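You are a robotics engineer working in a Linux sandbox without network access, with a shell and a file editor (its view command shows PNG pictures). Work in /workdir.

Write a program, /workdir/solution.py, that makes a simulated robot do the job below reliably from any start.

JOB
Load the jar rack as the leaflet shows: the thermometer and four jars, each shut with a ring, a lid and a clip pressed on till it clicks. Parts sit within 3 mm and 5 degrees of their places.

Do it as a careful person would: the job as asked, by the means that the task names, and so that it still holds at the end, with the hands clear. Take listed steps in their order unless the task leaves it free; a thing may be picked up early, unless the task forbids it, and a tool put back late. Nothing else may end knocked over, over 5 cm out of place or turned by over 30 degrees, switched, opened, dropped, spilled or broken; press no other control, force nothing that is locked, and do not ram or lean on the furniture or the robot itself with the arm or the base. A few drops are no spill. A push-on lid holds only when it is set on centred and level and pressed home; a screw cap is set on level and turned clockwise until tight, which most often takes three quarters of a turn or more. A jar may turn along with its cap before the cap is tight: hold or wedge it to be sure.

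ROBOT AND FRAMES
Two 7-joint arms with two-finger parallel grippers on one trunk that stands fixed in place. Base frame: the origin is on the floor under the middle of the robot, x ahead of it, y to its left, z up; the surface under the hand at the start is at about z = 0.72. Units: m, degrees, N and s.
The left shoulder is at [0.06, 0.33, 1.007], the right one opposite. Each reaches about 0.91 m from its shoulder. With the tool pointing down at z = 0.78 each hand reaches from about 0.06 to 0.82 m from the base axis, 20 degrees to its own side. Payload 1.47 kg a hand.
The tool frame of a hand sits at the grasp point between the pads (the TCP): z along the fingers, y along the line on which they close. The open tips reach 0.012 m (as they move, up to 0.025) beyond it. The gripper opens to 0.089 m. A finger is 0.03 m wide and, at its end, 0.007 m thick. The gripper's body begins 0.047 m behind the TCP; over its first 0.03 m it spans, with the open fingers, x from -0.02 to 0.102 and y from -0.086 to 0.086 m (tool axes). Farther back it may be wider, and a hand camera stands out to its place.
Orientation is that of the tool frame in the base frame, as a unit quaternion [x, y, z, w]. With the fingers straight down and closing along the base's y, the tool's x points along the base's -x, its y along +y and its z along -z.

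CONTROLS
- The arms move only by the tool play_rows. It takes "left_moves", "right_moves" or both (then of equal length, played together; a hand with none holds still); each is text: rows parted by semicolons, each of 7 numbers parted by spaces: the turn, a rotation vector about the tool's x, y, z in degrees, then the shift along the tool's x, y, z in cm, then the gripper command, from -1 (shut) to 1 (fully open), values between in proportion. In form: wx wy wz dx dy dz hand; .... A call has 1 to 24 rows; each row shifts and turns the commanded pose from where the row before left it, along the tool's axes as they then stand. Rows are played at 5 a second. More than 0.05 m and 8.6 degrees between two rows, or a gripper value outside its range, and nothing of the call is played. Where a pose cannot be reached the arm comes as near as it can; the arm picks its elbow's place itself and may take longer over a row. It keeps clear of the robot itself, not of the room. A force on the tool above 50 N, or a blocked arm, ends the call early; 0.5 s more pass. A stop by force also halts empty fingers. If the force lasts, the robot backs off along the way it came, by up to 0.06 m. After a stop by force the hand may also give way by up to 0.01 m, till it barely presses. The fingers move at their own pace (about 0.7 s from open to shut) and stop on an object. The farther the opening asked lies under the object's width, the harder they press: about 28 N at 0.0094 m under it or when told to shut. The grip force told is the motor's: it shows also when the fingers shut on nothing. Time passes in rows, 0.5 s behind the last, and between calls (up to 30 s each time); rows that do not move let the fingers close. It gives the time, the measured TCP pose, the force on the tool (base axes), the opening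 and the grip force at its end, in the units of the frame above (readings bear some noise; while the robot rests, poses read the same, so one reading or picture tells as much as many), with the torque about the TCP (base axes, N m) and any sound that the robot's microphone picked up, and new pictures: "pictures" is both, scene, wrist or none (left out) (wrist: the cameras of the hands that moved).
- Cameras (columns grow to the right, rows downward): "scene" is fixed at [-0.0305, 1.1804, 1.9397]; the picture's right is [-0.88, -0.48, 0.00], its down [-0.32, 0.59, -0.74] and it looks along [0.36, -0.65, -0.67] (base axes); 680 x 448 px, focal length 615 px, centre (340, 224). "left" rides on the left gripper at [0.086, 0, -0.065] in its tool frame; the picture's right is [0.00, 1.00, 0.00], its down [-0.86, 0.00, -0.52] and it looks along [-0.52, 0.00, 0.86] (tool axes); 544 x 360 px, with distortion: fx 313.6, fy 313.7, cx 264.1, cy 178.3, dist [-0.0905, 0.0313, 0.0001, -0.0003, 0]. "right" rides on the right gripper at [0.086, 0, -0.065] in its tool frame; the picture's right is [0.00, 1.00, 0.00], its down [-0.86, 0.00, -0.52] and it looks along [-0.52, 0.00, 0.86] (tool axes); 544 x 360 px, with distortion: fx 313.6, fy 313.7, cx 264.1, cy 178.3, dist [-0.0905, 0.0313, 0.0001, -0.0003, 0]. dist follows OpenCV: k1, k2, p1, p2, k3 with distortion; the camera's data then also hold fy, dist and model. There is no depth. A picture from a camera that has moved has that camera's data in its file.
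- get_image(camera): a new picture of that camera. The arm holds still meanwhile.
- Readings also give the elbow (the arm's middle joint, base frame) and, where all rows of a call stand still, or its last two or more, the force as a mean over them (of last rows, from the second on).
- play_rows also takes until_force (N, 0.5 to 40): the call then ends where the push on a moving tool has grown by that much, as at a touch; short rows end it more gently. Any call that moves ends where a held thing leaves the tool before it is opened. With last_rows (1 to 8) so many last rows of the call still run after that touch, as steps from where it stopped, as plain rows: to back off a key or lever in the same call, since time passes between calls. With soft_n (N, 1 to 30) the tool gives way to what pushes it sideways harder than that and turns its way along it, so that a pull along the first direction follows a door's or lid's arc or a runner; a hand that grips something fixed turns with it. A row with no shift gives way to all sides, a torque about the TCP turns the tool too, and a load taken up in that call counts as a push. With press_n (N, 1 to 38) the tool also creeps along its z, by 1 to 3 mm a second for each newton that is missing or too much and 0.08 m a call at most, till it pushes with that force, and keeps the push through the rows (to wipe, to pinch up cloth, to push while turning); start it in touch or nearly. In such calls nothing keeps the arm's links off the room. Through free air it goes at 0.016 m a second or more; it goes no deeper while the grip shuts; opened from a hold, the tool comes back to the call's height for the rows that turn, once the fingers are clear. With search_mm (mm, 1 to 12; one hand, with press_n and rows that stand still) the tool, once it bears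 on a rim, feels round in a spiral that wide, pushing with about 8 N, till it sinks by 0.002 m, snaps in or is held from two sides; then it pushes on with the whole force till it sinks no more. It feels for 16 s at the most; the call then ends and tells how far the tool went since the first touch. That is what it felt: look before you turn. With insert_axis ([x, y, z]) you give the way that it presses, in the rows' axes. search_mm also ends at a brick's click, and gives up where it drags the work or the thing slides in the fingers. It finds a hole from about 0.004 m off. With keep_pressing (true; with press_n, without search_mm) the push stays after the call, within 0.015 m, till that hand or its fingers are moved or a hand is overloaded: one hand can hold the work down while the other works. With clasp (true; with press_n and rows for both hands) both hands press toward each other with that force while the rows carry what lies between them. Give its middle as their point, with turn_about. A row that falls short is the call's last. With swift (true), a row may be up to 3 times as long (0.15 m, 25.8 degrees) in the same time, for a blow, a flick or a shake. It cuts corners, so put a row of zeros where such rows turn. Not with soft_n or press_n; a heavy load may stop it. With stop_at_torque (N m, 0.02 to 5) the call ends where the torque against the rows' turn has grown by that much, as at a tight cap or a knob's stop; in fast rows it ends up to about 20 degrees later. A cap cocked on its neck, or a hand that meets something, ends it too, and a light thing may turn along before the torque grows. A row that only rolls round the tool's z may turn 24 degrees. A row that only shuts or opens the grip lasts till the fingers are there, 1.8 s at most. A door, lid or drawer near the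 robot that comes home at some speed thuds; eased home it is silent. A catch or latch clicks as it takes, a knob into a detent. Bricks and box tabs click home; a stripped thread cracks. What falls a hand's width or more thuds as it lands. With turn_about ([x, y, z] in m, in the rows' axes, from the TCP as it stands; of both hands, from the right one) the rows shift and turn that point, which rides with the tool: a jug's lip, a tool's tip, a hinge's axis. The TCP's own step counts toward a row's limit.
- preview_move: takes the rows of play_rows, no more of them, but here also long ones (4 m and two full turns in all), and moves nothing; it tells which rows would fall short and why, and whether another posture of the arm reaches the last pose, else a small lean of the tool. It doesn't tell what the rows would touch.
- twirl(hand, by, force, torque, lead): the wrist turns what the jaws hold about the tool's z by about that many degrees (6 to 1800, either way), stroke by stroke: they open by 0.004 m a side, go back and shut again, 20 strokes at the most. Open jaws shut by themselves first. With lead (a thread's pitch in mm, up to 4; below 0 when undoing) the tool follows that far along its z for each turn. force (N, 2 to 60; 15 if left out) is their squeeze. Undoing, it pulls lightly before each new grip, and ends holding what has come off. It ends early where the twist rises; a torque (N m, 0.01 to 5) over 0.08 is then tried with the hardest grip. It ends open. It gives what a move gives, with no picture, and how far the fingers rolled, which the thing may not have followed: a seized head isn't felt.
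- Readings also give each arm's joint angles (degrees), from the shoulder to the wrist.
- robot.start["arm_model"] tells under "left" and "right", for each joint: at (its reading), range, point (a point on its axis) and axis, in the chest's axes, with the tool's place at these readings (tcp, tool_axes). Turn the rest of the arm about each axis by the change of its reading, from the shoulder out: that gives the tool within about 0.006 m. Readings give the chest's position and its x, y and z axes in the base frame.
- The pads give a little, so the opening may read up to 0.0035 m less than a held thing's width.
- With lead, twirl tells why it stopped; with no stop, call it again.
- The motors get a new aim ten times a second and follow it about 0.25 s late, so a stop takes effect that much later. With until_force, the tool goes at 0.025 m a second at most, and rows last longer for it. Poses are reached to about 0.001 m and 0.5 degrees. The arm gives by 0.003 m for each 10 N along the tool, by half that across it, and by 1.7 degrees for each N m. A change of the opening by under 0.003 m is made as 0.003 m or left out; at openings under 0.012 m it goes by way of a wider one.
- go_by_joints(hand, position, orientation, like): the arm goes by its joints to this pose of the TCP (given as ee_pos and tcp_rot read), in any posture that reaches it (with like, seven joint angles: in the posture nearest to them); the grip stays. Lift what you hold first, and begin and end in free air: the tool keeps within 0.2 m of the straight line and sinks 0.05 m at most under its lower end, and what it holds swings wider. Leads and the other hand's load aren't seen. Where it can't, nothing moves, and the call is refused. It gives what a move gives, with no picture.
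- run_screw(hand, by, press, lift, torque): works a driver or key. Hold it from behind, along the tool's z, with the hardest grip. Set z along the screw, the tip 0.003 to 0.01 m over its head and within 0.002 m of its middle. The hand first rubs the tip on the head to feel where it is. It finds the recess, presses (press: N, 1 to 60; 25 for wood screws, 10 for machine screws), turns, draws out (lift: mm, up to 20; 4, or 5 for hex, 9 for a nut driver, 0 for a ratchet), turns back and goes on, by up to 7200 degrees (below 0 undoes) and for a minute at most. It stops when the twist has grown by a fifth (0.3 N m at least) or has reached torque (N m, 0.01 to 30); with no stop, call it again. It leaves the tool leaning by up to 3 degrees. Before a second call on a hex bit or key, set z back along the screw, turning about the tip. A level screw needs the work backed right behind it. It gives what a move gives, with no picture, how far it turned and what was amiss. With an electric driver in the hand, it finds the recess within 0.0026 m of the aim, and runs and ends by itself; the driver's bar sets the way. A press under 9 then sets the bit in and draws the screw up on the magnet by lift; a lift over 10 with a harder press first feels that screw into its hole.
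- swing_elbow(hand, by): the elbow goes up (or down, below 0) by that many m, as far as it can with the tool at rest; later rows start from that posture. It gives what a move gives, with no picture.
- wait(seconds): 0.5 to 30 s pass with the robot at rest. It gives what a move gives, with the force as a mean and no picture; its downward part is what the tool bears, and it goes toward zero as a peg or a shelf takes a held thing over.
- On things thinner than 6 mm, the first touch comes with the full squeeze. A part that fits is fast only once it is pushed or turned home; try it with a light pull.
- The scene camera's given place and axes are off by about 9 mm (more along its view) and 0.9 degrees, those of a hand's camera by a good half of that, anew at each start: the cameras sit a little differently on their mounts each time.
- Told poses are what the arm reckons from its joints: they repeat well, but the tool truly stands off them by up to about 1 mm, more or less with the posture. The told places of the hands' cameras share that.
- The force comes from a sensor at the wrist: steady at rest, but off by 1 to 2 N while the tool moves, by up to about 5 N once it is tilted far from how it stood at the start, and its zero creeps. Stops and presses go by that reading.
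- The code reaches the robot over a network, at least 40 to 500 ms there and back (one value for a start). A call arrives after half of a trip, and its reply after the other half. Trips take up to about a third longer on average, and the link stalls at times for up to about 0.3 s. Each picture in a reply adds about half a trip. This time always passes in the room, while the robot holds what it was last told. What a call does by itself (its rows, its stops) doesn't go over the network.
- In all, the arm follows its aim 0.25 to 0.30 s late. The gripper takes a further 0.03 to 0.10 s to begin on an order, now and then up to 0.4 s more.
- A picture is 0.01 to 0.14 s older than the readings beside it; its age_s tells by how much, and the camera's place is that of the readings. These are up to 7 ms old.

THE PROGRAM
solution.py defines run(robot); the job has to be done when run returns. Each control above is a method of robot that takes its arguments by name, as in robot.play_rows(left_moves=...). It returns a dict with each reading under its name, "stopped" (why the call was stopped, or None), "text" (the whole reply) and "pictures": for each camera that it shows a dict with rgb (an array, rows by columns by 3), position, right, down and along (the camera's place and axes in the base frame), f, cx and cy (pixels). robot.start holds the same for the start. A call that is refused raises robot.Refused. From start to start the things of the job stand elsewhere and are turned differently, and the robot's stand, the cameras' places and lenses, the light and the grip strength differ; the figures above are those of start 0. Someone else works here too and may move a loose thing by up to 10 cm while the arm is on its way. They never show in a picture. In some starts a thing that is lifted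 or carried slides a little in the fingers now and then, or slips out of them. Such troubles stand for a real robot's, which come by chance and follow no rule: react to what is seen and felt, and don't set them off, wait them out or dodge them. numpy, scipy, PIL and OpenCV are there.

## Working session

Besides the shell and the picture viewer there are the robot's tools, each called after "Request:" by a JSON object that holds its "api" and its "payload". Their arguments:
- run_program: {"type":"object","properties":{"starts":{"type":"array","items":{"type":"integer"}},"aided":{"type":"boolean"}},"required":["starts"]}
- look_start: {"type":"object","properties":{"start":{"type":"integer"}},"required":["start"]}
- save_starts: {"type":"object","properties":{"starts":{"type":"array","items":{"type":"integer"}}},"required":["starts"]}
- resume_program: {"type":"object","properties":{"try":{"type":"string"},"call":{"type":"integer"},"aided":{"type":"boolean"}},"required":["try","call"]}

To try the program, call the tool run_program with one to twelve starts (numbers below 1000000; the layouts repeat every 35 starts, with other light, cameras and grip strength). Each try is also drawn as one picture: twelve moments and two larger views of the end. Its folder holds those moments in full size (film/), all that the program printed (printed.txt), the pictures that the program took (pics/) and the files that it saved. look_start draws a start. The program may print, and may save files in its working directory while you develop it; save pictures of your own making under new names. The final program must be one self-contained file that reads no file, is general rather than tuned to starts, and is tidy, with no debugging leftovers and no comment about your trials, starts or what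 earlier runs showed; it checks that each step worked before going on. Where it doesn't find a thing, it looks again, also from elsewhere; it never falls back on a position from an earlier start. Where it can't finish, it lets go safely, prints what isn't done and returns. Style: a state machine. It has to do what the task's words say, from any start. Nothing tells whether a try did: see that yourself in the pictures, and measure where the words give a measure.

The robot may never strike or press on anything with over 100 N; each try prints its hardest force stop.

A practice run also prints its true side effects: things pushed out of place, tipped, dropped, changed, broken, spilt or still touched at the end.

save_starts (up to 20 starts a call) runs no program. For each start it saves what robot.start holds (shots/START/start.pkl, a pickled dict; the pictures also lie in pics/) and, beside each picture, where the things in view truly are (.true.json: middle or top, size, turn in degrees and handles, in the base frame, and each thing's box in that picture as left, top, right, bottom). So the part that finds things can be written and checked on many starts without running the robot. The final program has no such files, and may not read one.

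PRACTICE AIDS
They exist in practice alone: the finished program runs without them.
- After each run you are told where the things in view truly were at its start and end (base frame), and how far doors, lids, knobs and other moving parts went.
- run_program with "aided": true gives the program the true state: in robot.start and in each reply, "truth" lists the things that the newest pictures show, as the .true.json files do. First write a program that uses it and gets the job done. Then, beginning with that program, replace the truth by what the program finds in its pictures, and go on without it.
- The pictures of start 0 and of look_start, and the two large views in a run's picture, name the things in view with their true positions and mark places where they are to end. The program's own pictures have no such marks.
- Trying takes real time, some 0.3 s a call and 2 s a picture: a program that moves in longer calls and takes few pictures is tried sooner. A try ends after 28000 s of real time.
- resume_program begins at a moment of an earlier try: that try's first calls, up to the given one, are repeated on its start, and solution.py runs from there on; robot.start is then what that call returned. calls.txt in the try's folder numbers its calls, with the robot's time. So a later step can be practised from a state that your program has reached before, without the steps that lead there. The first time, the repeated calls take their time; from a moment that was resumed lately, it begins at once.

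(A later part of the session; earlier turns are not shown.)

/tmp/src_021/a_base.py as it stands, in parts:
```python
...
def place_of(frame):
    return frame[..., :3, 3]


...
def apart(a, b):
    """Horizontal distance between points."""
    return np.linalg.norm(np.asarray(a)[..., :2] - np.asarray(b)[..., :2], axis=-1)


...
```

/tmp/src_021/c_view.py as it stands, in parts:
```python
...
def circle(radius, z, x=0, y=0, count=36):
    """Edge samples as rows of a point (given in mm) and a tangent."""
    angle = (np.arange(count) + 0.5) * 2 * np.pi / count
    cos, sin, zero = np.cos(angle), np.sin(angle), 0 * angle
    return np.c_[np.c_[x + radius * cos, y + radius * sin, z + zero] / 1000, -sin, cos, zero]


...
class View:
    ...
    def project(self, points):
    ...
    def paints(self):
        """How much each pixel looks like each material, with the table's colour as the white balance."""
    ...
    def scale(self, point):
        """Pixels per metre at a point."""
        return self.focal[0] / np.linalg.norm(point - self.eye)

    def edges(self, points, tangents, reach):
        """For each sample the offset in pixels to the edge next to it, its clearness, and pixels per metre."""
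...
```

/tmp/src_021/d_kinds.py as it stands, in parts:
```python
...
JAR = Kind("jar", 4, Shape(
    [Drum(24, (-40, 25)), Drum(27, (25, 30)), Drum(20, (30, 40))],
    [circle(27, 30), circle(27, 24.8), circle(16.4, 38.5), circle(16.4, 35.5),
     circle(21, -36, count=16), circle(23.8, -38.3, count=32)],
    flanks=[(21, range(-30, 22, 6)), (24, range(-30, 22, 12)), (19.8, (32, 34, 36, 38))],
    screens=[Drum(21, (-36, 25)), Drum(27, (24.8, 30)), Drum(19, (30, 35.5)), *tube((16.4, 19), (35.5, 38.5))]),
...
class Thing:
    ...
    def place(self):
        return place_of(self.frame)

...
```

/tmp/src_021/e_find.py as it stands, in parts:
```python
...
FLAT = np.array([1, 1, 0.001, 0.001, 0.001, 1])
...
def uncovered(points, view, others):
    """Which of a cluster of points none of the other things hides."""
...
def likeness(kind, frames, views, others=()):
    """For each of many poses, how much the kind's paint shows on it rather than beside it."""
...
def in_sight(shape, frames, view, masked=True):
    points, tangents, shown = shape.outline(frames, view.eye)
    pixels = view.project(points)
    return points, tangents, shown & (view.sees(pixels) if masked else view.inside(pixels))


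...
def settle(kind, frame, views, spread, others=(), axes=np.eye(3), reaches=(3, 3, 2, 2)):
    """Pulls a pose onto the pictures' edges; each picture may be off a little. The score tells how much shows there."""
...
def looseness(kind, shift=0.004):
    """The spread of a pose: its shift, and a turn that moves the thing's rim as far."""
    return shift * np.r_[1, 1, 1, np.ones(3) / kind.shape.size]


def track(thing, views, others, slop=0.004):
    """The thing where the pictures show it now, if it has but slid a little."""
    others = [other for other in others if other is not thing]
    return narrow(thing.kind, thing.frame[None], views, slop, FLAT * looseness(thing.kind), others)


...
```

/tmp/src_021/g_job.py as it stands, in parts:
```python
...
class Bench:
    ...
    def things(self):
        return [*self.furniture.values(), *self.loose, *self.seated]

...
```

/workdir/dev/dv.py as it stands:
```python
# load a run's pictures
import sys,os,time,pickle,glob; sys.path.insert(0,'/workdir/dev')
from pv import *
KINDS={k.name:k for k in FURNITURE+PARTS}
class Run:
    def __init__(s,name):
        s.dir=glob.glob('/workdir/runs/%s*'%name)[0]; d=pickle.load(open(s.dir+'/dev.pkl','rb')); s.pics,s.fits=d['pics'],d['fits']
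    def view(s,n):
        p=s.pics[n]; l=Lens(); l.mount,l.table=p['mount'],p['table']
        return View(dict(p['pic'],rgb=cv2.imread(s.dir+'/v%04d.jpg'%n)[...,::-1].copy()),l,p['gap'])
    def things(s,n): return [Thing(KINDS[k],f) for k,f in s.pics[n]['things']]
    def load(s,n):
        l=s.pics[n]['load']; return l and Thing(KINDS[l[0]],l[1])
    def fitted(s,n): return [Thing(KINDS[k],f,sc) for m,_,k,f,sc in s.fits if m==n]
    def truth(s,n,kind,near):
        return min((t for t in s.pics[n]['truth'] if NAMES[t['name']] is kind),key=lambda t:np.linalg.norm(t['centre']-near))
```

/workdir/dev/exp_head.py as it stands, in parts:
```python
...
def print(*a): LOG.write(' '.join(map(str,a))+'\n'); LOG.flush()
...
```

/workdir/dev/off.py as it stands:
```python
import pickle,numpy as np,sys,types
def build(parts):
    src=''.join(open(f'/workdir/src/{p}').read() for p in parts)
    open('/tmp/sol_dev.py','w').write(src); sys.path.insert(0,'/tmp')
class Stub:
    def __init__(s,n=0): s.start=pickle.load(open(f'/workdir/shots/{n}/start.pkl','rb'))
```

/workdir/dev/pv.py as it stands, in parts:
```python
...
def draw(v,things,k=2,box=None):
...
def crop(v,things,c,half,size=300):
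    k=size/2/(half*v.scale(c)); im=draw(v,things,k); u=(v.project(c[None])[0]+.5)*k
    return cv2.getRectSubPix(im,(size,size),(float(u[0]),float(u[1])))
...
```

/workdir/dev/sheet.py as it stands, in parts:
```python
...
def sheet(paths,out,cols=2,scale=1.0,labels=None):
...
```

```bash
cd /workdir; ls runs | tail -12; dev/lg 021_start47 0 400 'INSPECTx' | head -230
```

```text
019_start42
019_start43
020_start35
020_start36
020_start42
020_start43
021_start35
021_start36
021_start42
021_start43
021_start47
021_start59
SURVEY #0
 #5 look left [-9 -36 8 145 20 30 -13]
 #7 look left [-11 17 13 80 1 62 2]
 #9 look left [6 5 22 103 -18 41 22]
 #11 look left [6 5 22 103 -17 41 21]
 #15 look right [29 -40 -26 145 -26 31 21]
 #17 look right [36 22 -48 80 26 65 -11]
 #19 look right [65 6 -40 104 -8 39 15]
 #21 look right [65 6 -40 104 -8 39 15]
 find_furniture rack 0.38 (619.6 1.2 720.0) t0.0 y97.0 ERR [2.6 -1.8 -31.] t0 y-83.0
 find_furniture jar b 0.64 (624.6 278.1 720.0) t0.0 y-0.2
 find_furniture lid b 0.52 (622.9 -260.8 720.0) t0.0 y-0.3
 find_furniture leafl 0.15 (997.4 -187.4 720.0) t0.0 y93.0
SURVEY #22
 #24 swing_elbow 0.06171727361757995 [320.5 -559. 1098.7] F [0.1 0. -0.2] gap 88.4/0.00 0.10N
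 #26 look left [1 -43 4 152 2 25 4]
 #28 look left [0 8 4 94 0 53 4]
 #30 look left [16 2 16 107 -26 40 30]
 #32 look left [16 2 16 106 -26 40 30]
 #36 look right [11 -44 -15 152 0 26 -3]
 #38 look right [18 10 -24 93 18 55 -10]
 #40 look right [32 -4 -7 116 -14 30 19]
 #42 look right [32 -4 -7 116 -14 30 18]
 find_furniture rack 0.38 (619.5 1.1 720.0) t0.0 y7.2 ERR [2.5 -1.9 -31.] t0 y-83.0
 find_furniture jar b 0.62 (624.5 278.2 720.0) t0.0 y-0.2
 find_furniture lid b 0.53 (622.8 -261.2 720.0) t0.0 y-0.2
 find_furniture leafl 0.65 (796.6 13.5 720.0) t0.0 y-1.9
 #45 look right [33 14 -8 113 9 27 24]
 #47 look right [45 18 -2 108 -28 34 -7]
 #49 look right [17 6 18 126 1 32 -126]
 #53 look left [15 24 8 95 0 49 59]
 #55 look left [37 35 13 80 -39 61 25]
 #57 look left [-12 7 48 127 -5 32 -123]
SORT_OUT #57
 find_parts jar 0.63 (623.9 345.0 769.0) t0.0 ERR [-0.1 -0. 0.] t0 y32.0
 find_parts jar 0.58 (627.8 231.0 769.0) t0.0 ERR [-0.2 0. 0.] t0 y94.0
 find_parts jar 0.56 (728.0 365.9 769.0) t0.0 ERR [-0. -0.1 -0.] t0 y-148.0
 find_parts jar 0.32 (814.0 255.1 745.8) t87.3 ERR [-1. 0.1 -0.2] t87 y-99.0
 find_parts ring 0.70 (537.0 375.1 740.5) t0.0 ERR [0. 0.1 0.5] t0 y-90.0
 find_parts ring 0.69 (537.1 312.1 740.5) t0.0 ERR [0.1 0.1 0.5] t0 y-90.0
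 find_parts ring 0.66 (536.8 249.2 740.5) t0.0 ERR [-0.2 0.2 0.5] t0 y-90.0
 find_parts ring 0.60 (536.6 186.1 740.5) t0.0 ERR [-0.4 0.1 0.5] t0 y-90.0
 find_parts lid 0.41 (537.9 -278.0 737.0) t0.0 ERR [-1.1 0. -0.] t0 y87.0
 find_parts lid 0.41 (576.2 -172.2 737.0) t0.0 ERR [-0.8 -0.2 -0.] t0 y-90.0
 find_parts lid 0.41 (632.1 -260.2 737.0) t0.0 ERR [-0.9 -0.2 0.] t0 y170.0
 find_parts lid 0.39 (682.3 -169.3 737.0) t0.0 ERR [-0.7 -0.3 -0.] t0 y133.0
 find_parts clip 0.32 (518.1 -423.2 726.0) t90.0 y-169.2
 find_parts clip 0.27 (484.4 -319.9 738.5) t124.4 y-94.9 ERR [-0.6 -0.9 5.5] t110 y-95.0
 find_parts clip 0.27 (597.3 -345.0 753.0) t0.0 y-91.7 ERR [-0.7 0. 0.] t0 y-90.0
 find_parts clip 0.26 (818.4 275.7 739.2) t149.2 y176.5
 find_parts clip 0.25 (753.2 -340.0 735.0) t90.0 y-108.5
 find_parts therm 0.44 (691.8 190.1 798.0) t0.0 ERR [-0.2 0.1 0.] t0 y-90.0
INSPECT #57
 #59 look left [-6 53 19 64 -13 53 -86]
 #62 look left [11 53 -12 62 12 52 66]
 MOVE jar 0.63 (623.9 345.0 769.0) t0.0 ERR [-0.1 -0. 0.] t0 y32.0 left hold 0 10>10 seat 0 [665.1 -34.6 769.] t0 held [-4.8 0. 45.] cost 2.0
GRASP #62
 #64 look left [2 16 -4 114 1 40 0]
 jar 0.62 (624.0 344.8 769.0) t0.0 ERR [0. -0.2 0.] t0 y32.0
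 #67 [621.2 345. 814.6] F [0.4 0.1 0.1] gap 74.0/74.00 0.10N
 left -0.2
 #68 [621.4 345.1 815.1] F [0.1 0.2 0.8] gap 53.6/44.50 22.60N
CARRY #69
 #71 look left [24 44 10 70 -7 56 -3]
 jar 0.64 (665.6 -34.2 839.6) t0.5 ERR [-0.4 -0.2 0.6] t0 y-9.0
 jar 0.64 (665.7 -34.3 839.6) t0.6 ERR [-0.3 -0.3 0.6] t0 y-9.0
 load [-4.6 -0. 44.6] change [0.2 -0. -0.5] [0.1 0.5 0.]
 rack 0.41 (617.3 2.4 720.0) t0.0 y95.6 ERR [0.3 -0.6 -31.] t0 y-83.0
PUT #71
 #72 [661.6 -34.6 884.4] F [0.4 0.2 -2.] gap 53.6/44.50 22.60N
 #73 [661.7 -34.1 815.2] F [1. 0.8 -1.5] gap 53.6/44.50 22.80N !touch
 left 1.4 touch
VERIFY #76
 #77 look left [24 45 10 68 -7 58 -3]
 jar 0.62 (664.2 -35.5 769.0) t0.0 ERR [0.2 -0.5 -0.] t0 y-9.0
 jar 0.61 (664.7 -35.9 769.7) t0.8 ERR [0.7 -0.9 0.7] t0 y-9.0
 MOVE jar 0.58 (627.8 231.0 769.0) t0.0 ERR [-0.2 0. 0.] t0 y94.0 left hold 0 0>0 seat 3 [570.3 41. 769.] t0 held [-0. 0. 45.5] cost 2.0
GRASP #77
 #79 look left [21 26 -14 97 7 58 80]
 jar 0.60 (628.2 230.6 769.0) t0.0 ERR [0.2 -0.4 -0.] t0 y94.0
 #82 [627.8 229.8 815.2] F [0.6 -0.1 0.3] gap 66.8/67.00 0.10N
 left 0.0
 #83 [627.8 229.8 815.5] F [0.2 -0.1 0.4] gap 54.0/44.50 23.20N
CARRY #84
 #86 look left [19 27 13 95 -7 59 -36]
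 jar 0.60 (570.6 40.2 838.8) t0.1 ERR [-0.4 -0.8 0.8] t0 y-50.0
 jar 0.60 (570.5 40.2 838.8) t0.1 ERR [-0.5 -0.8 0.8] t0 y-50.0
 load [0.4 -0.1 45.1] change [0.4 -0.1 -0.4] [0.3 -0.1 -0.]
 rack 0.56 (617.0 2.2 720.0) t0.0 y97.2 ERR [-0. -0.8 -31.] t0 y-83.0
PUT #86
 #87 [569.2 39.7 885.3] F [0.6 0.1 -1.8] gap 54.0/44.50 23.80N
 #88 [568.9 39.7 815.5] F [0.6 0.1 -1.8] gap 54.0/44.50 23.40N !touch
 left -0.0 touch
VERIFY #91
 #92 look left [19 27 13 95 -7 58 -36]
 jar 0.57 (569.3 38.7 769.0) t0.0 ERR [0.3 -0.3 -0.] t0 y-50.0
 jar 0.58 (569.5 38.0 769.6) t0.9 ERR [0.5 -1. 0.6] t0 y-50.0
 MOVE jar 0.56 (728.0 365.9 769.0) t0.0 ERR [-0. -0.1 -0.] t0 y-148.0 left hold 0 0>0 seat 2 [654.3 50.2 769.] t0 held [-0. 0. 45.5] cost 2.0
GRASP #92
 #94 look left [7 47 -16 64 12 71 66]
 jar 0.58 (728.4 365.3 769.0) t0.0 ERR [0.4 -0.7 0.] t0 y-148.0
 #97 [728.1 364.5 815.2] F [0.4 0. 0.3] gap 74.0/74.00 0.00N
 left -0.2
 #98 [728. 364.6 815.2] F [0.3 -0.2 0.2] gap 53.6/44.50 22.40N
CARRY #99
 #101 look left [19 42 9 71 -7 68 -24]
 jar 0.60 (654.5 49.3 838.8) t0.1 ERR [0.5 -0.7 0.8] t0 y84.0
 jar 0.60 (654.5 49.3 838.8) t0.1 ERR [0.5 -0.7 0.8] t0 y84.0
 load [0.7 0.1 44.8] change [0.7 0.1 -0.6] [-0.1 -0.1 0.]
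 rack 0.34 (617.0 2.0 720.0) t0.0 y96.7 ERR [-0. -1. -31.] t0 y-83.0
PUT #101
 #102 [654. 50.1 884.6] F [0.4 -0.2 -1.9] gap 53.6/44.50 22.60N
 #103 [654.6 50.5 815.2] F [0.2 0.1 -1.7] gap 53.6/44.50 22.30N !touch
 left 0.3 touch
VERIFY #106
 #107 look left [19 42 9 70 -7 68 -24]
 jar 0.57 (654.9 50.2 769.0) t0.0 ERR [-0.1 0.2 -0.] t0 y84.0
 jar 0.60 (655.5 49.4 770.0) t0.9 ERR [0.5 -0.6 1.] t0 y84.0
COMB #107
INSPECT #107
 #109 look left [7 26 4 94 -1 59 -19]
 #111 look left [-2 23 -5 104 24 54 21]
INSPECT #111
 #113 look left [8 11 3 119 15 43 8]
 #115 look left [18 6 12 126 -15 38 -26]
INSPECT #115
 #117 look left [15 36 9 83 -15 50 -36]
 #119 look left [6 46 3 64 11 63 10]
INSPECT #119
 #121 look left [16 41 11 73 6 62 -1]
 #123 look left [20 25 20 102 -17 42 -49]
INSPECT #123
 #125 look left [18 40 -4 82 -22 38 -10]
 #127 look left [0 35 0 91 22 30 23]
 find_parts jar 0.38 (816.1 254.7 745.8) t87.3 ERR [1.1 -0.3 -0.2] t87 y-99.0
INSPECT #127
 #129 look left [13 50 -11 69 7 45 36]
 #131 look left [-5 53 17 63 -12 53 -87]
 find_parts jar 0.29 (816.6 255.1 745.9) t87.3 ERR [1.6 0.1 -0.1] t87 y-99.0
 refit jar 0.35 (815.8 254.3 745.8) t87.3 ERR [0.8 -0.7 -0.2] t87 y-99.0
INSPECT #131
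INSPECT #131
 #134 look right [-19 4 20 135 -3 40 33]
 #136 look right [-21 -2 15 144 18 35 99]
 find_parts clip 0.25 (481.0 -319.9 733.5) t90.2 y-94.5 ERR [-4. -0.9 0.5] t110 y-95.0
 refit clip 0.39 (486.0 -319.9 732.8) t109.5 y-94.8 ERR [1. -0.9 -0.2] t110 y-95.0
INSPECT #136
 #138 look right [-18 20 16 111 -8 51 123]
 #140 look right [-18 28 27 102 -30 60 46]
 find_parts clip 0.45 (598.0 -345.6 751.6) t1.7 y-90.6 ERR [-0. -0.6 -1.4] t0 y-90.0
 refit clip 0.46 (597.9 -345.6 751.6) t1.4 y-90.5 ERR [-0.1 -0.6 -1.4] t0 y-90.0
INSPECT #140
 #143 look left [-1 54 4 60 3 56 150]
 #145 look left [-7 60 24 53 -25 58 14]
 MOVE jar 0.35 (815.8 254.3 745.8) t87.3 ERR [0.8 -0.7 -0.2] t87 y-99.0 left hold 1 27>23 seat None [428. -151.5 745.8] t87 held [13.9 0. 21.6] cost 6.2
GRASP #145
 #147 look left [-24 55 37 78 -20 33 7]
 jar 0.21 (817.0 258.3 745.8) t87.3 ERR [2. 3.3 -0.2] t87 y-99.0
 TROUBLE the jar is not where it was
RECOVER #147
INSPECT #147
 #149 look left [-23 42 28 86 -9 31 42]
 #151 look left [-2 46 25 75 -48 47 0]
SURVEY #151
 #153 look left [-23 -49 8 153 49 38 -43]
 #155 look left [-29 3 21 102 19 49 -13]
 #157 look left [-20 -15 40 127 15 22 -3]
 #160 look right [-13 -53 23 156 23 26 -6]
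 #162 look right [-31 3 39 103 -9 46 11]
 #164 look right [-16 2 52 109 -37 42 41]
 rack 0.42 (616.7 2.6 720.0) t0.0 y97.4 ERR [-0.3 -0.4 -31.] t0 y-83.0
 jar b 0.74 (621.9 280.0 720.0) t0.0 y-0.1
 lid b 0.59 (621.2 -259.9 720.0) t0.0 y0.0
 leafl 0.79 (794.4 15.0 720.0) t0.0 y-1.8
SORT_OUT #164
 find_parts jar 0.33 (813.7 255.1 745.9) t87.3 ERR [-1.3 0.1 -0.1] t87 y-99.0
 find_parts ring 0.71 (537.4 375.2 740.5) t0.0 ERR [0.4 0.2 0.5] t0 y-90.0
 find_parts ring 0.69 (537.0 186.1 740.5) t0.0 ERR [-0. 0.1 0.5] t0 y-90.0
 find_parts ring 0.66 (537.1 249.2 740.5) t0.0 ERR [0.1 0.2 0.5] t0 y-90.0
 find_parts ring 0.66 (537.4 312.1 740.5) t0.0 ERR [0.4 0.1 0.5] t0 y-90.0
 find_parts lid 0.48 (538.1 -278.4 737.0) t0.0 ERR [-0.9 -0.4 -0.] t0 y87.0
 find_parts lid 0.44 (632.5 -260.1 737.0) t0.0 ERR [-0.5 -0.1 -0.] t0 y170.0
 find_parts lid 0.41 (576.5 -171.9 737.0) t0.0 ERR [-0.5 0.1 -0.] t0 y-90.0
 find_parts lid 0.38 (682.5 -168.9 737.0) t0.0 ERR [-0.5 0.1 -0.] t0 y133.0
 find_parts clip 0.34 (483.7 -320.0 735.0) t90.0 y-94.9 ERR [-1.3 -1. 2.] t110 y-95.0
 find_parts clip 0.28 (517.9 -423.9 726.6) t102.8 y-168.6
 find_parts therm 0.41 (692.0 190.0 798.0) t0.0 ERR [-0. 0. 0.] t0 y-90.0
INSPECT #164
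 #167 look left [-6 53 18 63 -17 53 79]
 #170 look left [-20 61 46 62 -41 59 -75]
 find_parts jar 0.44 (815.6 254.6 745.8) t87.3 ERR [0.6 -0.4 -0.2] t87 y-99.0
 refit jar 0.44 (815.6 254.6 745.8) t87.3 ERR [0.6 -0.4 -0.2] t87 y-99.0
 MOVE jar 0.44 (815.6 254.6 745.8) t87.3 ERR [0.6 -0.4 -0.2] t87 y-99.0 left hold 1 27>23 seat None [428. -151.5 745.8] t87 held [13.9 0. 23.6] cost 6.3
GRASP #170
 #172 look left [-24 55 38 78 -22 34 8]
 jar 0.20 (816.8 251.1 745.8) t87.3 ERR [1.8 -3.9 -0.2] t87 y-99.0
 TROUBLE the jar is not where it was
RECOVER #172
INSPECT #172
 #174 look left [-24 42 28 87 -11 30 43]
 #176 look left [-3 46 26 75 -48 48 1]
 find_parts jar 0.36 (815.9 254.7 745.9) t87.3 ERR [0.9 -0.3 -0.1] t87 y-99.0
INSPECT #176
 #178 look left [-8 51 22 68 -26 47 52]
 #180 look left [-18 61 45 61 -40 59 -75]
 find_parts jar 0.35 (815.7 254.6 745.8) t87.3 ERR [0.7 -0.4 -0.2] t87 y-99.0
 refit jar 0.38 (815.7 254.5 745.8) t87.3 ERR [0.7 -0.5 -0.2] t87 y-99.0
 MOVE jar 0.38 (815.7 254.5 745.8) t87.3 ERR [0.7 -0.5 -0.2] t87 y-99.0 left hold 1 27>23 seat None [428. -151.5 745.8] t87 held [13.9 0. 23.6] cost 6.3
GRASP #180
 #182 look left [-24 55 37 78 -21 33 7]
 jar 0.20 (815.9 258.4 745.8) t87.3 ERR [0.9 3.4 -0.2] t87 y-99.0
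 TROUBLE the jar is not where it was
RECOVER #182
INSPECT #182
 #184 look left [-23 42 28 86 -10 31 42]
 #186 look left [-2 46 25 75 -48 48 1]
COMB #186
INSPECT #186
 #188 look left [-7 29 28 95 -30 62 26]
 #190 look left [-18 7 21 126 -2 34 71]
INSPECT #190
 #192 look left [-8 14 25 114 -8 54 82]
 #194 look left [8 22 34 108 -46 64 54]
INSPECT #194
 #196 look left [-8 31 23 94 -18 45 89]
 #198 look left [2 35 31 93 -54 49 19]
 find_parts jar 0.29 (814.0 255.3 745.7) t87.3 ERR [-1. 0.3 -0.3] t87 y-99.0
INSPECT #198
 #200 look left [-7 54 18 62 -17 53 79]
 #203 look left [-19 60 46 62 -41 59 -75]
```

```bash
cd /workdir && dev/lg 021_start47 230 700 'look|find_parts|INSPECT|F \[' | head -150; dev/r <<'E'
R=Run('021_start47')
ims=[]
for n in (147,149,151,170,129,131):
    v=R.view(n); c=np.array([.815,.255,.7458])
    ims.append(crop(v,R.fitted(n)[-1:],c,.075,330))
    ims.append(crop(v,[],c,.075,330))
sheet(ims,'out/a.png',4)
E
```

```text
 jar 0.29 (816.0 254.6 745.9) t87.3 ERR [1. -0.4 -0.1] t87 y-99.0
 left -0.3
CARRY #235
 jar 0.34 (464.7 -29.4 814.8) t87.0 ERR [-0.3 -0.4 -0.2] t87 y-33.0
 jar 0.32 (465.1 -29.2 813.3) t86.5 ERR [0.1 -0.2 -1.7] t87 y-33.0
 load [13.5 0. 23.8] change [-0.2 0. -0.1] [-0.1 0.4 0.1]
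PUT #237
 left 0.6 touch
VERIFY #242
 jar 0.25 (465.8 -32.7 745.8) t87.3 ERR [-1.2 0.3 -0.2] t87 y-32.0
 jar 0.31 (465.8 -32.0 749.7) t85.1 ERR [-1.2 1. 3.7] t87 y-32.0
 TROUBLE the jar does not lie as it should
RECOVER #243
 refit jar 0.38 (467.0 -33.4 745.9) t87.3 ERR [-0. -0.4 -0.1] t87 y-32.0
 MOVE jar 0.38 (467.0 -33.4 745.9) t87.3 ERR [-0. -0.4 -0.1] t87 y-32.0 right hold 1 -31>60 seat 1 [579.5 -45.7 769.] t0 held [1.7 0. 17.9] cost 3.2
GRASP #247
 jar 0.55 (467.4 -33.6 745.9) t87.3 ERR [0.4 -0.6 -0.1] t87 y-32.0
 left -0.6
CARRY #257
 jar 0.70 (576.5 -44.9 835.3) t0.5 ERR [-0.5 0.1 0.3] t0 y-71.0
 jar 0.70 (576.6 -44.9 835.2) t0.3 ERR [-0.4 0.1 0.2] t0 y-71.0
 load [1.7 0.2 18.6] change [-0. 0.2 0.7] [0.2 -0.1 0.3]
 rack 0.21 (616.3 3.0 720.0) t0.0 y96.8 ERR [-0.7 -0. -31.] t0 y-83.0
 TROUBLE the rack is not where it was
RECOVER #259
 left 0.1 touch
SURVEY #266
 rack 0.44 (616.6 2.4 720.0) t0.0 y97.7 ERR [-0.4 -0.6 -31.] t0 y-83.0
 jar b 0.70 (621.8 279.6 720.0) t0.0 y-0.2
 lid b 0.63 (621.2 -260.3 720.0) t0.0 y0.0
 leafl 0.78 (794.0 14.8 720.0) t0.0 y-1.8
SORT_OUT #280
COMB #284
 refit jar 0.47 (468.2 -32.6 745.9) t87.3 ERR [0.2 -0.6 -0.1] t87 y-33.0
 MOVE jar 0.47 (468.2 -32.6 745.9) t87.3 ERR [0.2 -0.6 -0.1] t87 y-33.0 right hold 1 -27>60 seat 1 [579.7 -46. 769.] t0 held [1.7 0. 17.9] cost 3.1
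GRASP #305
 jar 0.53 (467.8 -32.2 745.9) t87.3 ERR [-0.2 -0.2 -0.1] t87 y-33.0
 left -5.2
CARRY #314
 jar 0.73 (579.5 -46.5 838.1) t0.5 ERR [-0.5 -0.5 0.1] t1 y-87.0
 jar 0.72 (579.5 -46.5 838.1) t0.4 ERR [-0.5 -0.5 0.1] t1 y-87.0
 load [2.1 0. 18.7] change [0.4 0. 0.8] [-0.1 -0.1 -0.1]
 rack 0.18 (616.3 3.2 720.0) t0.0 y98.8 ERR [-0.7 0.2 -31.] t0 y-83.0
 TROUBLE the rack is not where it was
RECOVER #316
 left -0.4 touch
SURVEY #323
 rack 0.43 (616.5 2.4 720.0) t0.0 y97.6 ERR [-0.5 -0.6 -31.] t0 y-83.0
 jar b 0.72 (621.7 279.7 720.0) t0.0 y-0.1
 lid b 0.65 (621.1 -260.5 720.0) t0.0 y0.0
 leafl 0.79 (794.1 14.9 720.0) t0.0 y-1.8
SORT_OUT #338
COMB #342
 refit jar 0.48 (469.2 -32.8 745.9) t87.3 ERR [1.2 -0.8 -0.1] t87 y-33.0
 MOVE jar 0.48 (469.2 -32.8 745.9) t87.3 ERR [1.2 -0.8 -0.1] t87 y-33.0 right hold 1 -31>60 seat 1 [579.6 -45.9 769.] t0 held [1.7 0. 17.9] cost 3.2
GRASP #363
 jar 0.56 (468.7 -32.2 745.9) t87.3 ERR [0.7 -0.2 -0.1] t87 y-33.0
 left 0.1
CARRY #371
 jar 0.75 (580.4 -46.6 838.3) t0.3 ERR [-0.6 0.4 0.3] t1 y-71.0
 jar 0.74 (580.4 -46.5 838.3) t0.2 ERR [-0.6 0.5 0.3] t1 y-71.0
 load [2. -0. 18.7] change [0.2 -0. 0.8] [-0. 0. -0.1]
 rack 0.20 (616.5 3.3 720.0) t0.0 y98.9 ERR [-0.5 0.3 -31.] t0 y-83.0
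 TROUBLE the rack is not where it was
RECOVER #373
 left -0.3 touch
SURVEY #380
 rack 0.43 (616.5 2.5 720.0) t0.0 y97.5 ERR [-0.5 -0.5 -31.] t0 y-83.0
 jar b 0.73 (621.7 279.8 720.0) t0.0 y-0.1
 lid b 0.59 (621.1 -259.9 720.0) t0.0 y0.1
 leafl 0.81 (794.2 15.0 720.0) t0.0 y-1.8
SORT_OUT #395
 refit jar 0.35 (469.7 -32.1 745.9) t87.3 ERR [-0.3 -0.1 -0.1] t87 y-33.0
 MOVE jar 0.35 (469.7 -32.1 745.9) t87.3 ERR [-0.3 -0.1 -0.1] t87 y-33.0 right hold 1 -31>60 seat 1 [579.5 -45.8 769.] t0 held [1.7 0. 17.9] cost 3.2
GRASP #399
 jar 0.55 (470.1 -31.8 745.9) t87.3 ERR [0.1 0.2 -0.1] t87 y-33.0
 left 0.3
CARRY #406
 jar 0.73 (580.3 -47.5 838.4) t0.8 ERR [0.3 -0.5 0.4] t1 y-70.0
 jar 0.73 (580.4 -47.4 838.3) t0.8 ERR [0.4 -0.4 0.3] t1 y-70.0
 load [2.4 0.3 18.5] change [0.7 0.3 0.6] [0.3 -0.2 0.5]
 rack 0.21 (616.5 3.3 720.0) t0.0 y99.1 ERR [-0.5 0.3 -31.] t0 y-83.0
PUT #408
 left -0.3 touch
VERIFY #413
 jar 0.73 (580.8 -45.3 769.0) t0.0 ERR [-0.2 0.7 -0.] t0 y-70.0
 jar 0.74 (580.3 -45.5 769.3) t0.9 ERR [-0.7 0.5 0.3] t0 y-70.0
 MOVE ring 0.69 (536.8 185.9 740.5) t0.0 ERR [-0.2 -0.1 0.5] t0 y-90.0 right hold 0 7>7 seat 0 [665.6 -31.6 800.5] t0 held [0. 0. 20.] cost 2.1
GRASP #414
 ring 0.75 (536.8 185.7 740.5) t0.0 ERR [-0.2 -0.3 0.5] t0 y-90.0
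 left 0.7
CARRY #425
 ring 0.04 (673.1 -25.5 871.1) t1.2
 ring 0.05 (677.5 -21.9 867.9) t2.6
 TROUBLE the ring is not to be seen in the fingers
RECOVER #427
 left -3.7
FINISH #434
END
```

View /workdir/out/a.png

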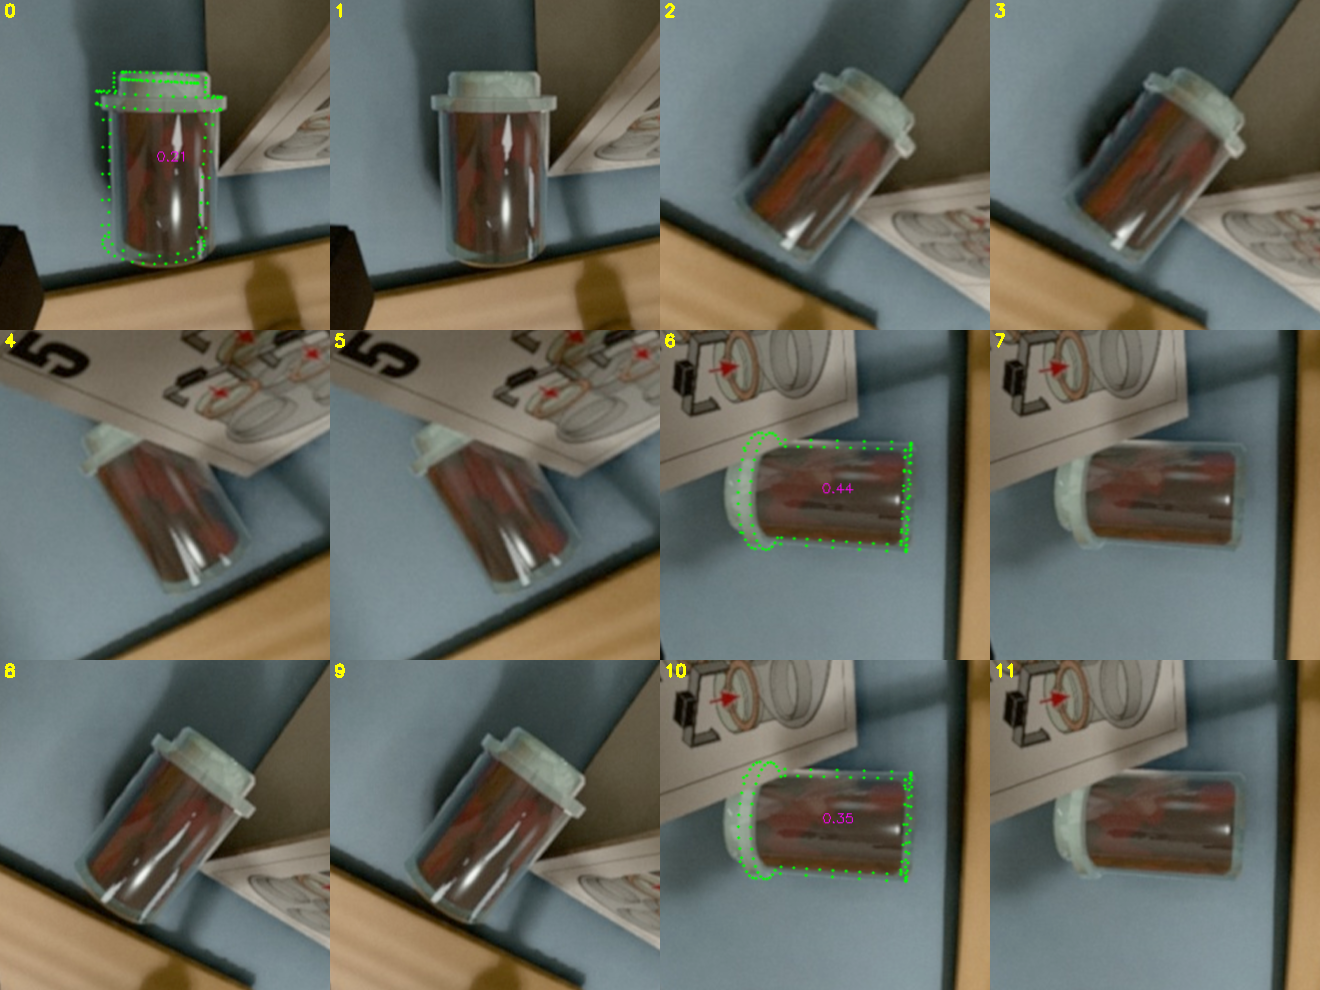

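```bash
cd /workdir && cat dev/pv.py | head -60; dev/r <<'E'
R=Run('021_start47')
for n in (147,172,182,149,151,170,129,131,243):
    v=R.view(n); 
    f=[t for t in R.fitted(170) if t.kind is JAR][-1].frame if n<240 else R.fitted(243)[0].frame
    oth=[t for t in R.things(n) if apart(t.place,place_of(f))>.02]
    t=settle(JAR,f,[v],FLAT*looseness(JAR),oth)
    lk=likeness(JAR,t.frame[None],[v],oth)[0]
    t2=track(Thing(JAR,f),[v],oth)
    print(n,'%.2f like %.2f edge %.2f'%(t.score,lk,t.score/np.clip(JAR.plain+lk,0,1)),1000*(t.place-place_of(f)).round(4),'| track %.2f'%t2.score,1000*(t2.place-place_of(f)).round(4), v.lens.table)
ims=[]
for n in (147,170,243):
    v=R.view(n); ims+= [v.rgb, np.dstack([v.paints['red']]*3)]
sheet(ims,'out/a.png',2)
E
```

```text
# perception test helpers
import sys,os,time; sys.path.insert(0,'/workdir/dev')
os.environ['OPENBLAS_NUM_THREADS']='1'
from off import *; build(['a_base.py','b_arm.py','c_view.py','d_kinds.py','e_find.py']+[p for p in ('f_plan.py',) if os.path.exists('/workdir/src/'+p)]); from sol_dev import *
from data import load; from sheet import sheet
np.set_printoptions(precision=1,suppress=True,linewidth=170); cv2.setNumThreads(1)
ALL=(35,36,42,47,55,60,59,65,43,46,52,53,57,66,39)
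NAMES={'jar rack':RACK,'cherry jar':JAR,'rubber sealing ring':RING,'glass jar lid':LID,'preserving thermometer':THERMOMETER,'spring clip':CLIP}
def views(s):
    d=load(s); L={'left':Lens(),'right':Lens()}; V=[]
    for v in d['views']:
        w=View(v['pic'],L[v['side']],v['gap']); w.tag=v['tag']; w.side=v['side']; V.append(w)
    return V,L,d['truth']
def draw(v,things,k=2,box=None):
    im=cv2.resize((255*(v.rgb[...,::-1]/255.)**.8).astype(np.uint8),None,fx=k,fy=k,interpolation=cv2.INTER_CUBIC)
    for t in things:
        P,T,sh=t.kind.shape.outline(t.frame,v.eye)
        for p in (v.project(P[sh])+.5)*k-.5:
            if np.abs(p).max()<5000: cv2.circle(im,tuple((p*16).round().astype(int)),14,(0,255,0),-1,cv2.LINE_AA,4)
        p=(v.project(t.place[None])[0]*k)
        if np.abs(p).max()<5000: cv2.putText(im,'%.2f'%t.score,tuple(p.astype(int)),0,.45,(255,0,255),1)
    return im
def crop(v,things,c,half,size=300):
    k=size/2/(half*v.scale(c)); im=draw(v,things,k); u=(v.project(c[None])[0]+.5)*k
    return cv2.getRectSubPix(im,(size,size),(float(u[0]),float(u[1])))
def rmout():
    if os.path.exists('/workdir/out/a.png'): os.remove('/workdir/out/a.png')
def calibrated(s):
    V,L,T=views(s); c,fr=pickle.load(open(f'/tmp/cal_{s}.pkl','rb'))
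    for k,l in L.items(): l.mount,l.table=c[k]
    return V,[Thing(k,f) for k,f in zip(FURNITURE,fr)],T
def report(found,T,kind):
    tr=[t for t in T if NAMES[t['name']] is kind]; out=[]; used=set()
    for f in found:
        d=[np.linalg.norm(f.place-t['centre']) for t in tr]; i=int(np.argmin(d))
        if d[i]<.025: used.add(i); out.append('%.2f/%.1f/%d'%(f.score,d[i]*1000,round(tilt_of(f.frame)/DEG-tr[i]['tilt'])))
        else: out.append('%.2f@%d,%d,%d,t%d'%(f.score,*(f.place*1000),tilt_of(f.frame)/DEG))
    return ' '.join(out+['MISS%s t%d'%(tr[i]['centre'],tr[i]['tilt']) for i in range(len(tr)) if i not in used])
147 0.23 like 0.39 edge 0.29 [ 0.3 -0.1 -0. ] | track 0.26 [ 1.   1.2 -0. ] [-0.2  0. ]
172 0.26 like 0.40 edge 0.33 [ 0.4 -0.4 -0. ] | track 0.26 [ 0.4 -0.3  0. ] [-0.2  0. ]
182 0.27 like 0.44 edge 0.32 [ 0.1 -0.  -0. ] | track 0.26 [0.1 0.1 0. ] [-0.2  0. ]
149 0.33 like 0.52 edge 0.36 [ 0.4 -0.2  0. ] | track 0.33 [ 0.4 -0.2 -0. ] [-0.2  0. ]
151 0.21 like 0.63 edge 0.21 [ 0.3  0.8 -0. ] | track 0.21 [ 0.2  0.6 -0. ] [-0.2  0. ]
170 0.34 like 0.77 edge 0.34 [-0.2  0.3  0. ] | track 0.34 [-0.2  0.3  0. ] [-0.2  0. ]
129 0.25 like 0.40 edge 0.31 [ 0.1 -0.7 -0. ] | track 0.28 [1.3 0.9 0. ] [-0.2  0. ]
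131 0.30 like 0.62 edge 0.30 [ 0.3  0.1 -0. ] | track 0.30 [ 0.3  0.1 -0. ] [-0.2  0. ]
243 0.24 like 0.67 edge 0.24 [-0.  0.  0.] | track 0.24 [-0.  0.  0.] [-0.2  0. ]
```

View /workdir/out/a.png

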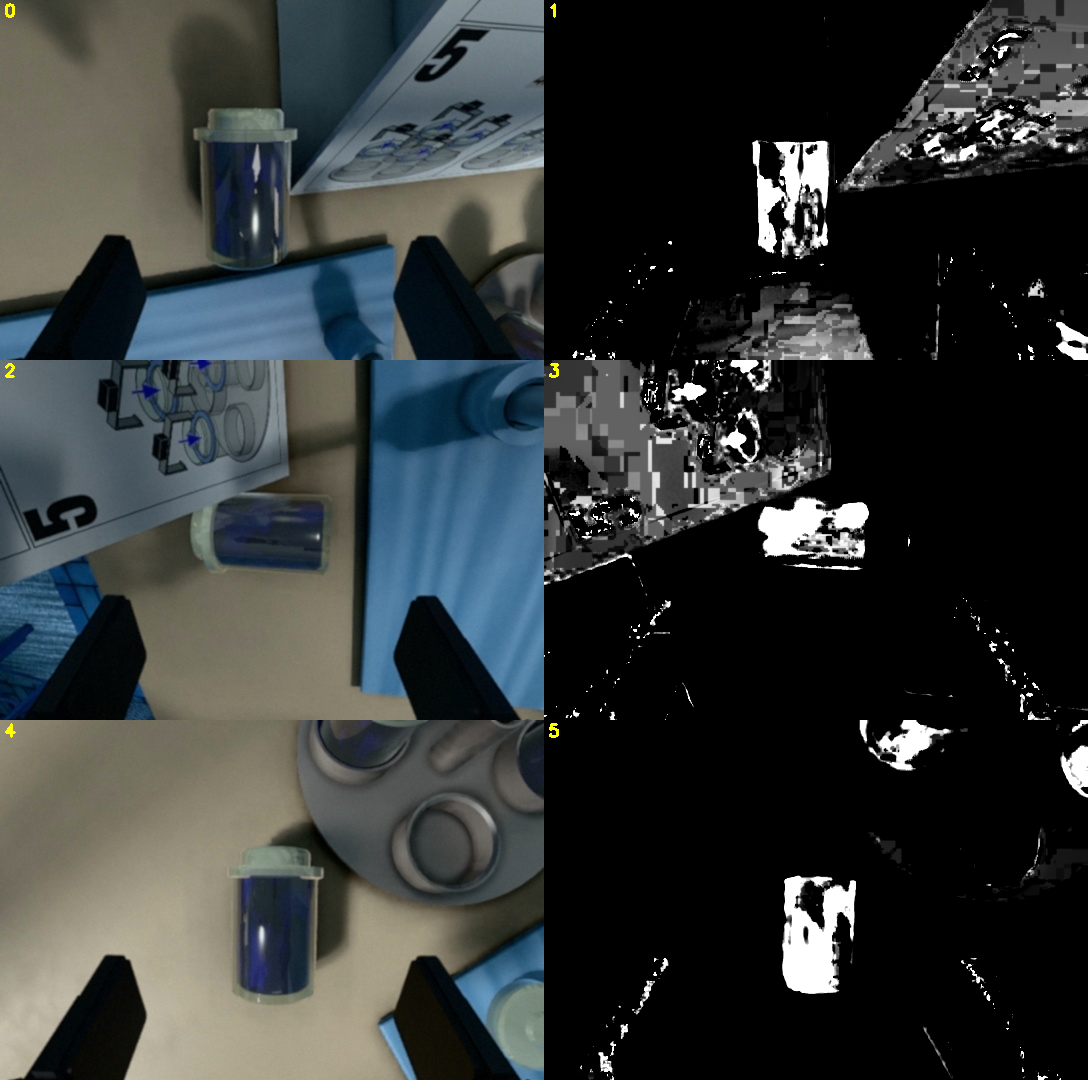

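```bash
cd /workdir && cat dev/prof.py; cat > dev/supp.py <<'E'
from dv import *
def support(v,t,half,size=640,others=()):
    k=size/2/(half*v.scale(t.place)); im=draw(v,[],k)
    P,T,sh=in_sight(t.kind.shape,t.frame,v); sh&=uncovered(P,v,others)
    off,cl,sl=v.edges(P[sh],T[sh],2); slack=.5+.0003*np.linalg.norm(sl,axis=1); g=cl*np.exp(-(off/slack)**2)
    for p,q in zip((v.project(P[sh])+.5)*k-.5,g):
        cv2.circle(im,tuple((p*16).round().astype(int)),26,(0,int(255*min(1,2*q)),int(255*min(1,2-2*q))),-1,cv2.LINE_AA,4)
    u=(v.project(t.place[None])[0]+.5)*k
    return cv2.getRectSubPix(im,(size,size),(float(u[0]),float(u[1])))
E
dev/r <<'E'
from supp import *
R=Run('021_start47')
ims=[]
for n,m in ((172,170),(243,243)):
    v=R.view(n); f=[t for t in R.fitted(m) if t.kind is JAR][0].frame
    t=settle(JAR,f,[v],FLAT*looseness(JAR))
    ims+=[support(v,t,.05,600),crop(v,[],t.place,.05,600)]
sheet(ims,'out/a.png',2)
E
```

```text
from dv import *
def profile(items,R,Zs,k=8,keys=('near','far','flank')):
    """items: (view, frame); mean edge response over the (r,z) half plane"""
    R,Zs=R/1000,Zs/1000; acc={key:[0,0] for key in keys}
    def add(key,v,P,T):
        px,n=v.normals(P,T); g=np.linalg.norm(v.sample(v.smooth,px+.5*n)-v.sample(v.smooth,px-.5*n),axis=-1)/v.sample(v.light,px).clip(1); w=v.sees(px)
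        g=g*g/(g*g+.12**2); acc[key][0]=acc[key][0]+g*w; acc[key][1]=acc[key][1]+w
    for v,f in items:
        e=apply(np.linalg.inv(f),v.eye[None])[0]; a0=np.arctan2(e[1],e[0]); d=np.hypot(*e[:2])
        for key,angs in (('near',np.linspace(-1,1,9)),('far',np.pi+np.linspace(-1.2,1.2,9))):
            for a in angs if key in acc else ():
                u=np.array([np.cos(a0+a),np.sin(a0+a),0]); P=R[None,:,None]*u+Zs[:,None,None]*Z
                add(key,v,apply(f,P.reshape(-1,3)).reshape(P.shape),f[:3,:3]@np.cross(Z,u))
        for side in (-1,1) if 'flank' in acc and d>R.max() else ():
            a=a0+side*np.arccos(R/d); u=np.c_[np.cos(a),np.sin(a),0*a]; P=R[None,:,None]*u+Zs[:,None,None]*Z
            add('flank',v,apply(f,P.reshape(-1,3)).reshape(P.shape),f[:3,2])
    ims=[]; st=(R[1]-R[0])*1000
    for key,(a,n) in acc.items():
        m=a/(n+1e-6); pk=(m==ndimage.maximum_filter(m,int(1.2/st)))&(m>.3); pk[[0,-1]]=0; pk[:,[0,-1]]=0
        print(key,' '.join('(%.1f,%.1f):%.2f'%(1000*R[j],1000*Zs[i],m[i,j]) for i,j in sorted(zip(*np.nonzero(pk)),key=lambda p:-m[p])[:9]))
        im=cv2.applyColorMap(cv2.resize(np.clip(m*255,0,255).astype(np.uint8)[::-1],None,fx=k,fy=k),cv2.COLORMAP_INFERNO)
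        for r in range(int(R[0]*1000)+1,int(R[-1]*1000)+1,2): cv2.putText(im,str(r),(int((r-R[0]*1000)/st*k)-5,im.shape[0]-4),0,.35,(255,255,255))
        for z in range(int(Zs[0]*1000)+1,int(Zs[-1]*1000)+1,2): cv2.putText(im,str(z),(0,int((Zs[-1]*1000-z)/st*k)+5),0,.35,(0,255,0))
        ims.append(im)
    return ims
```

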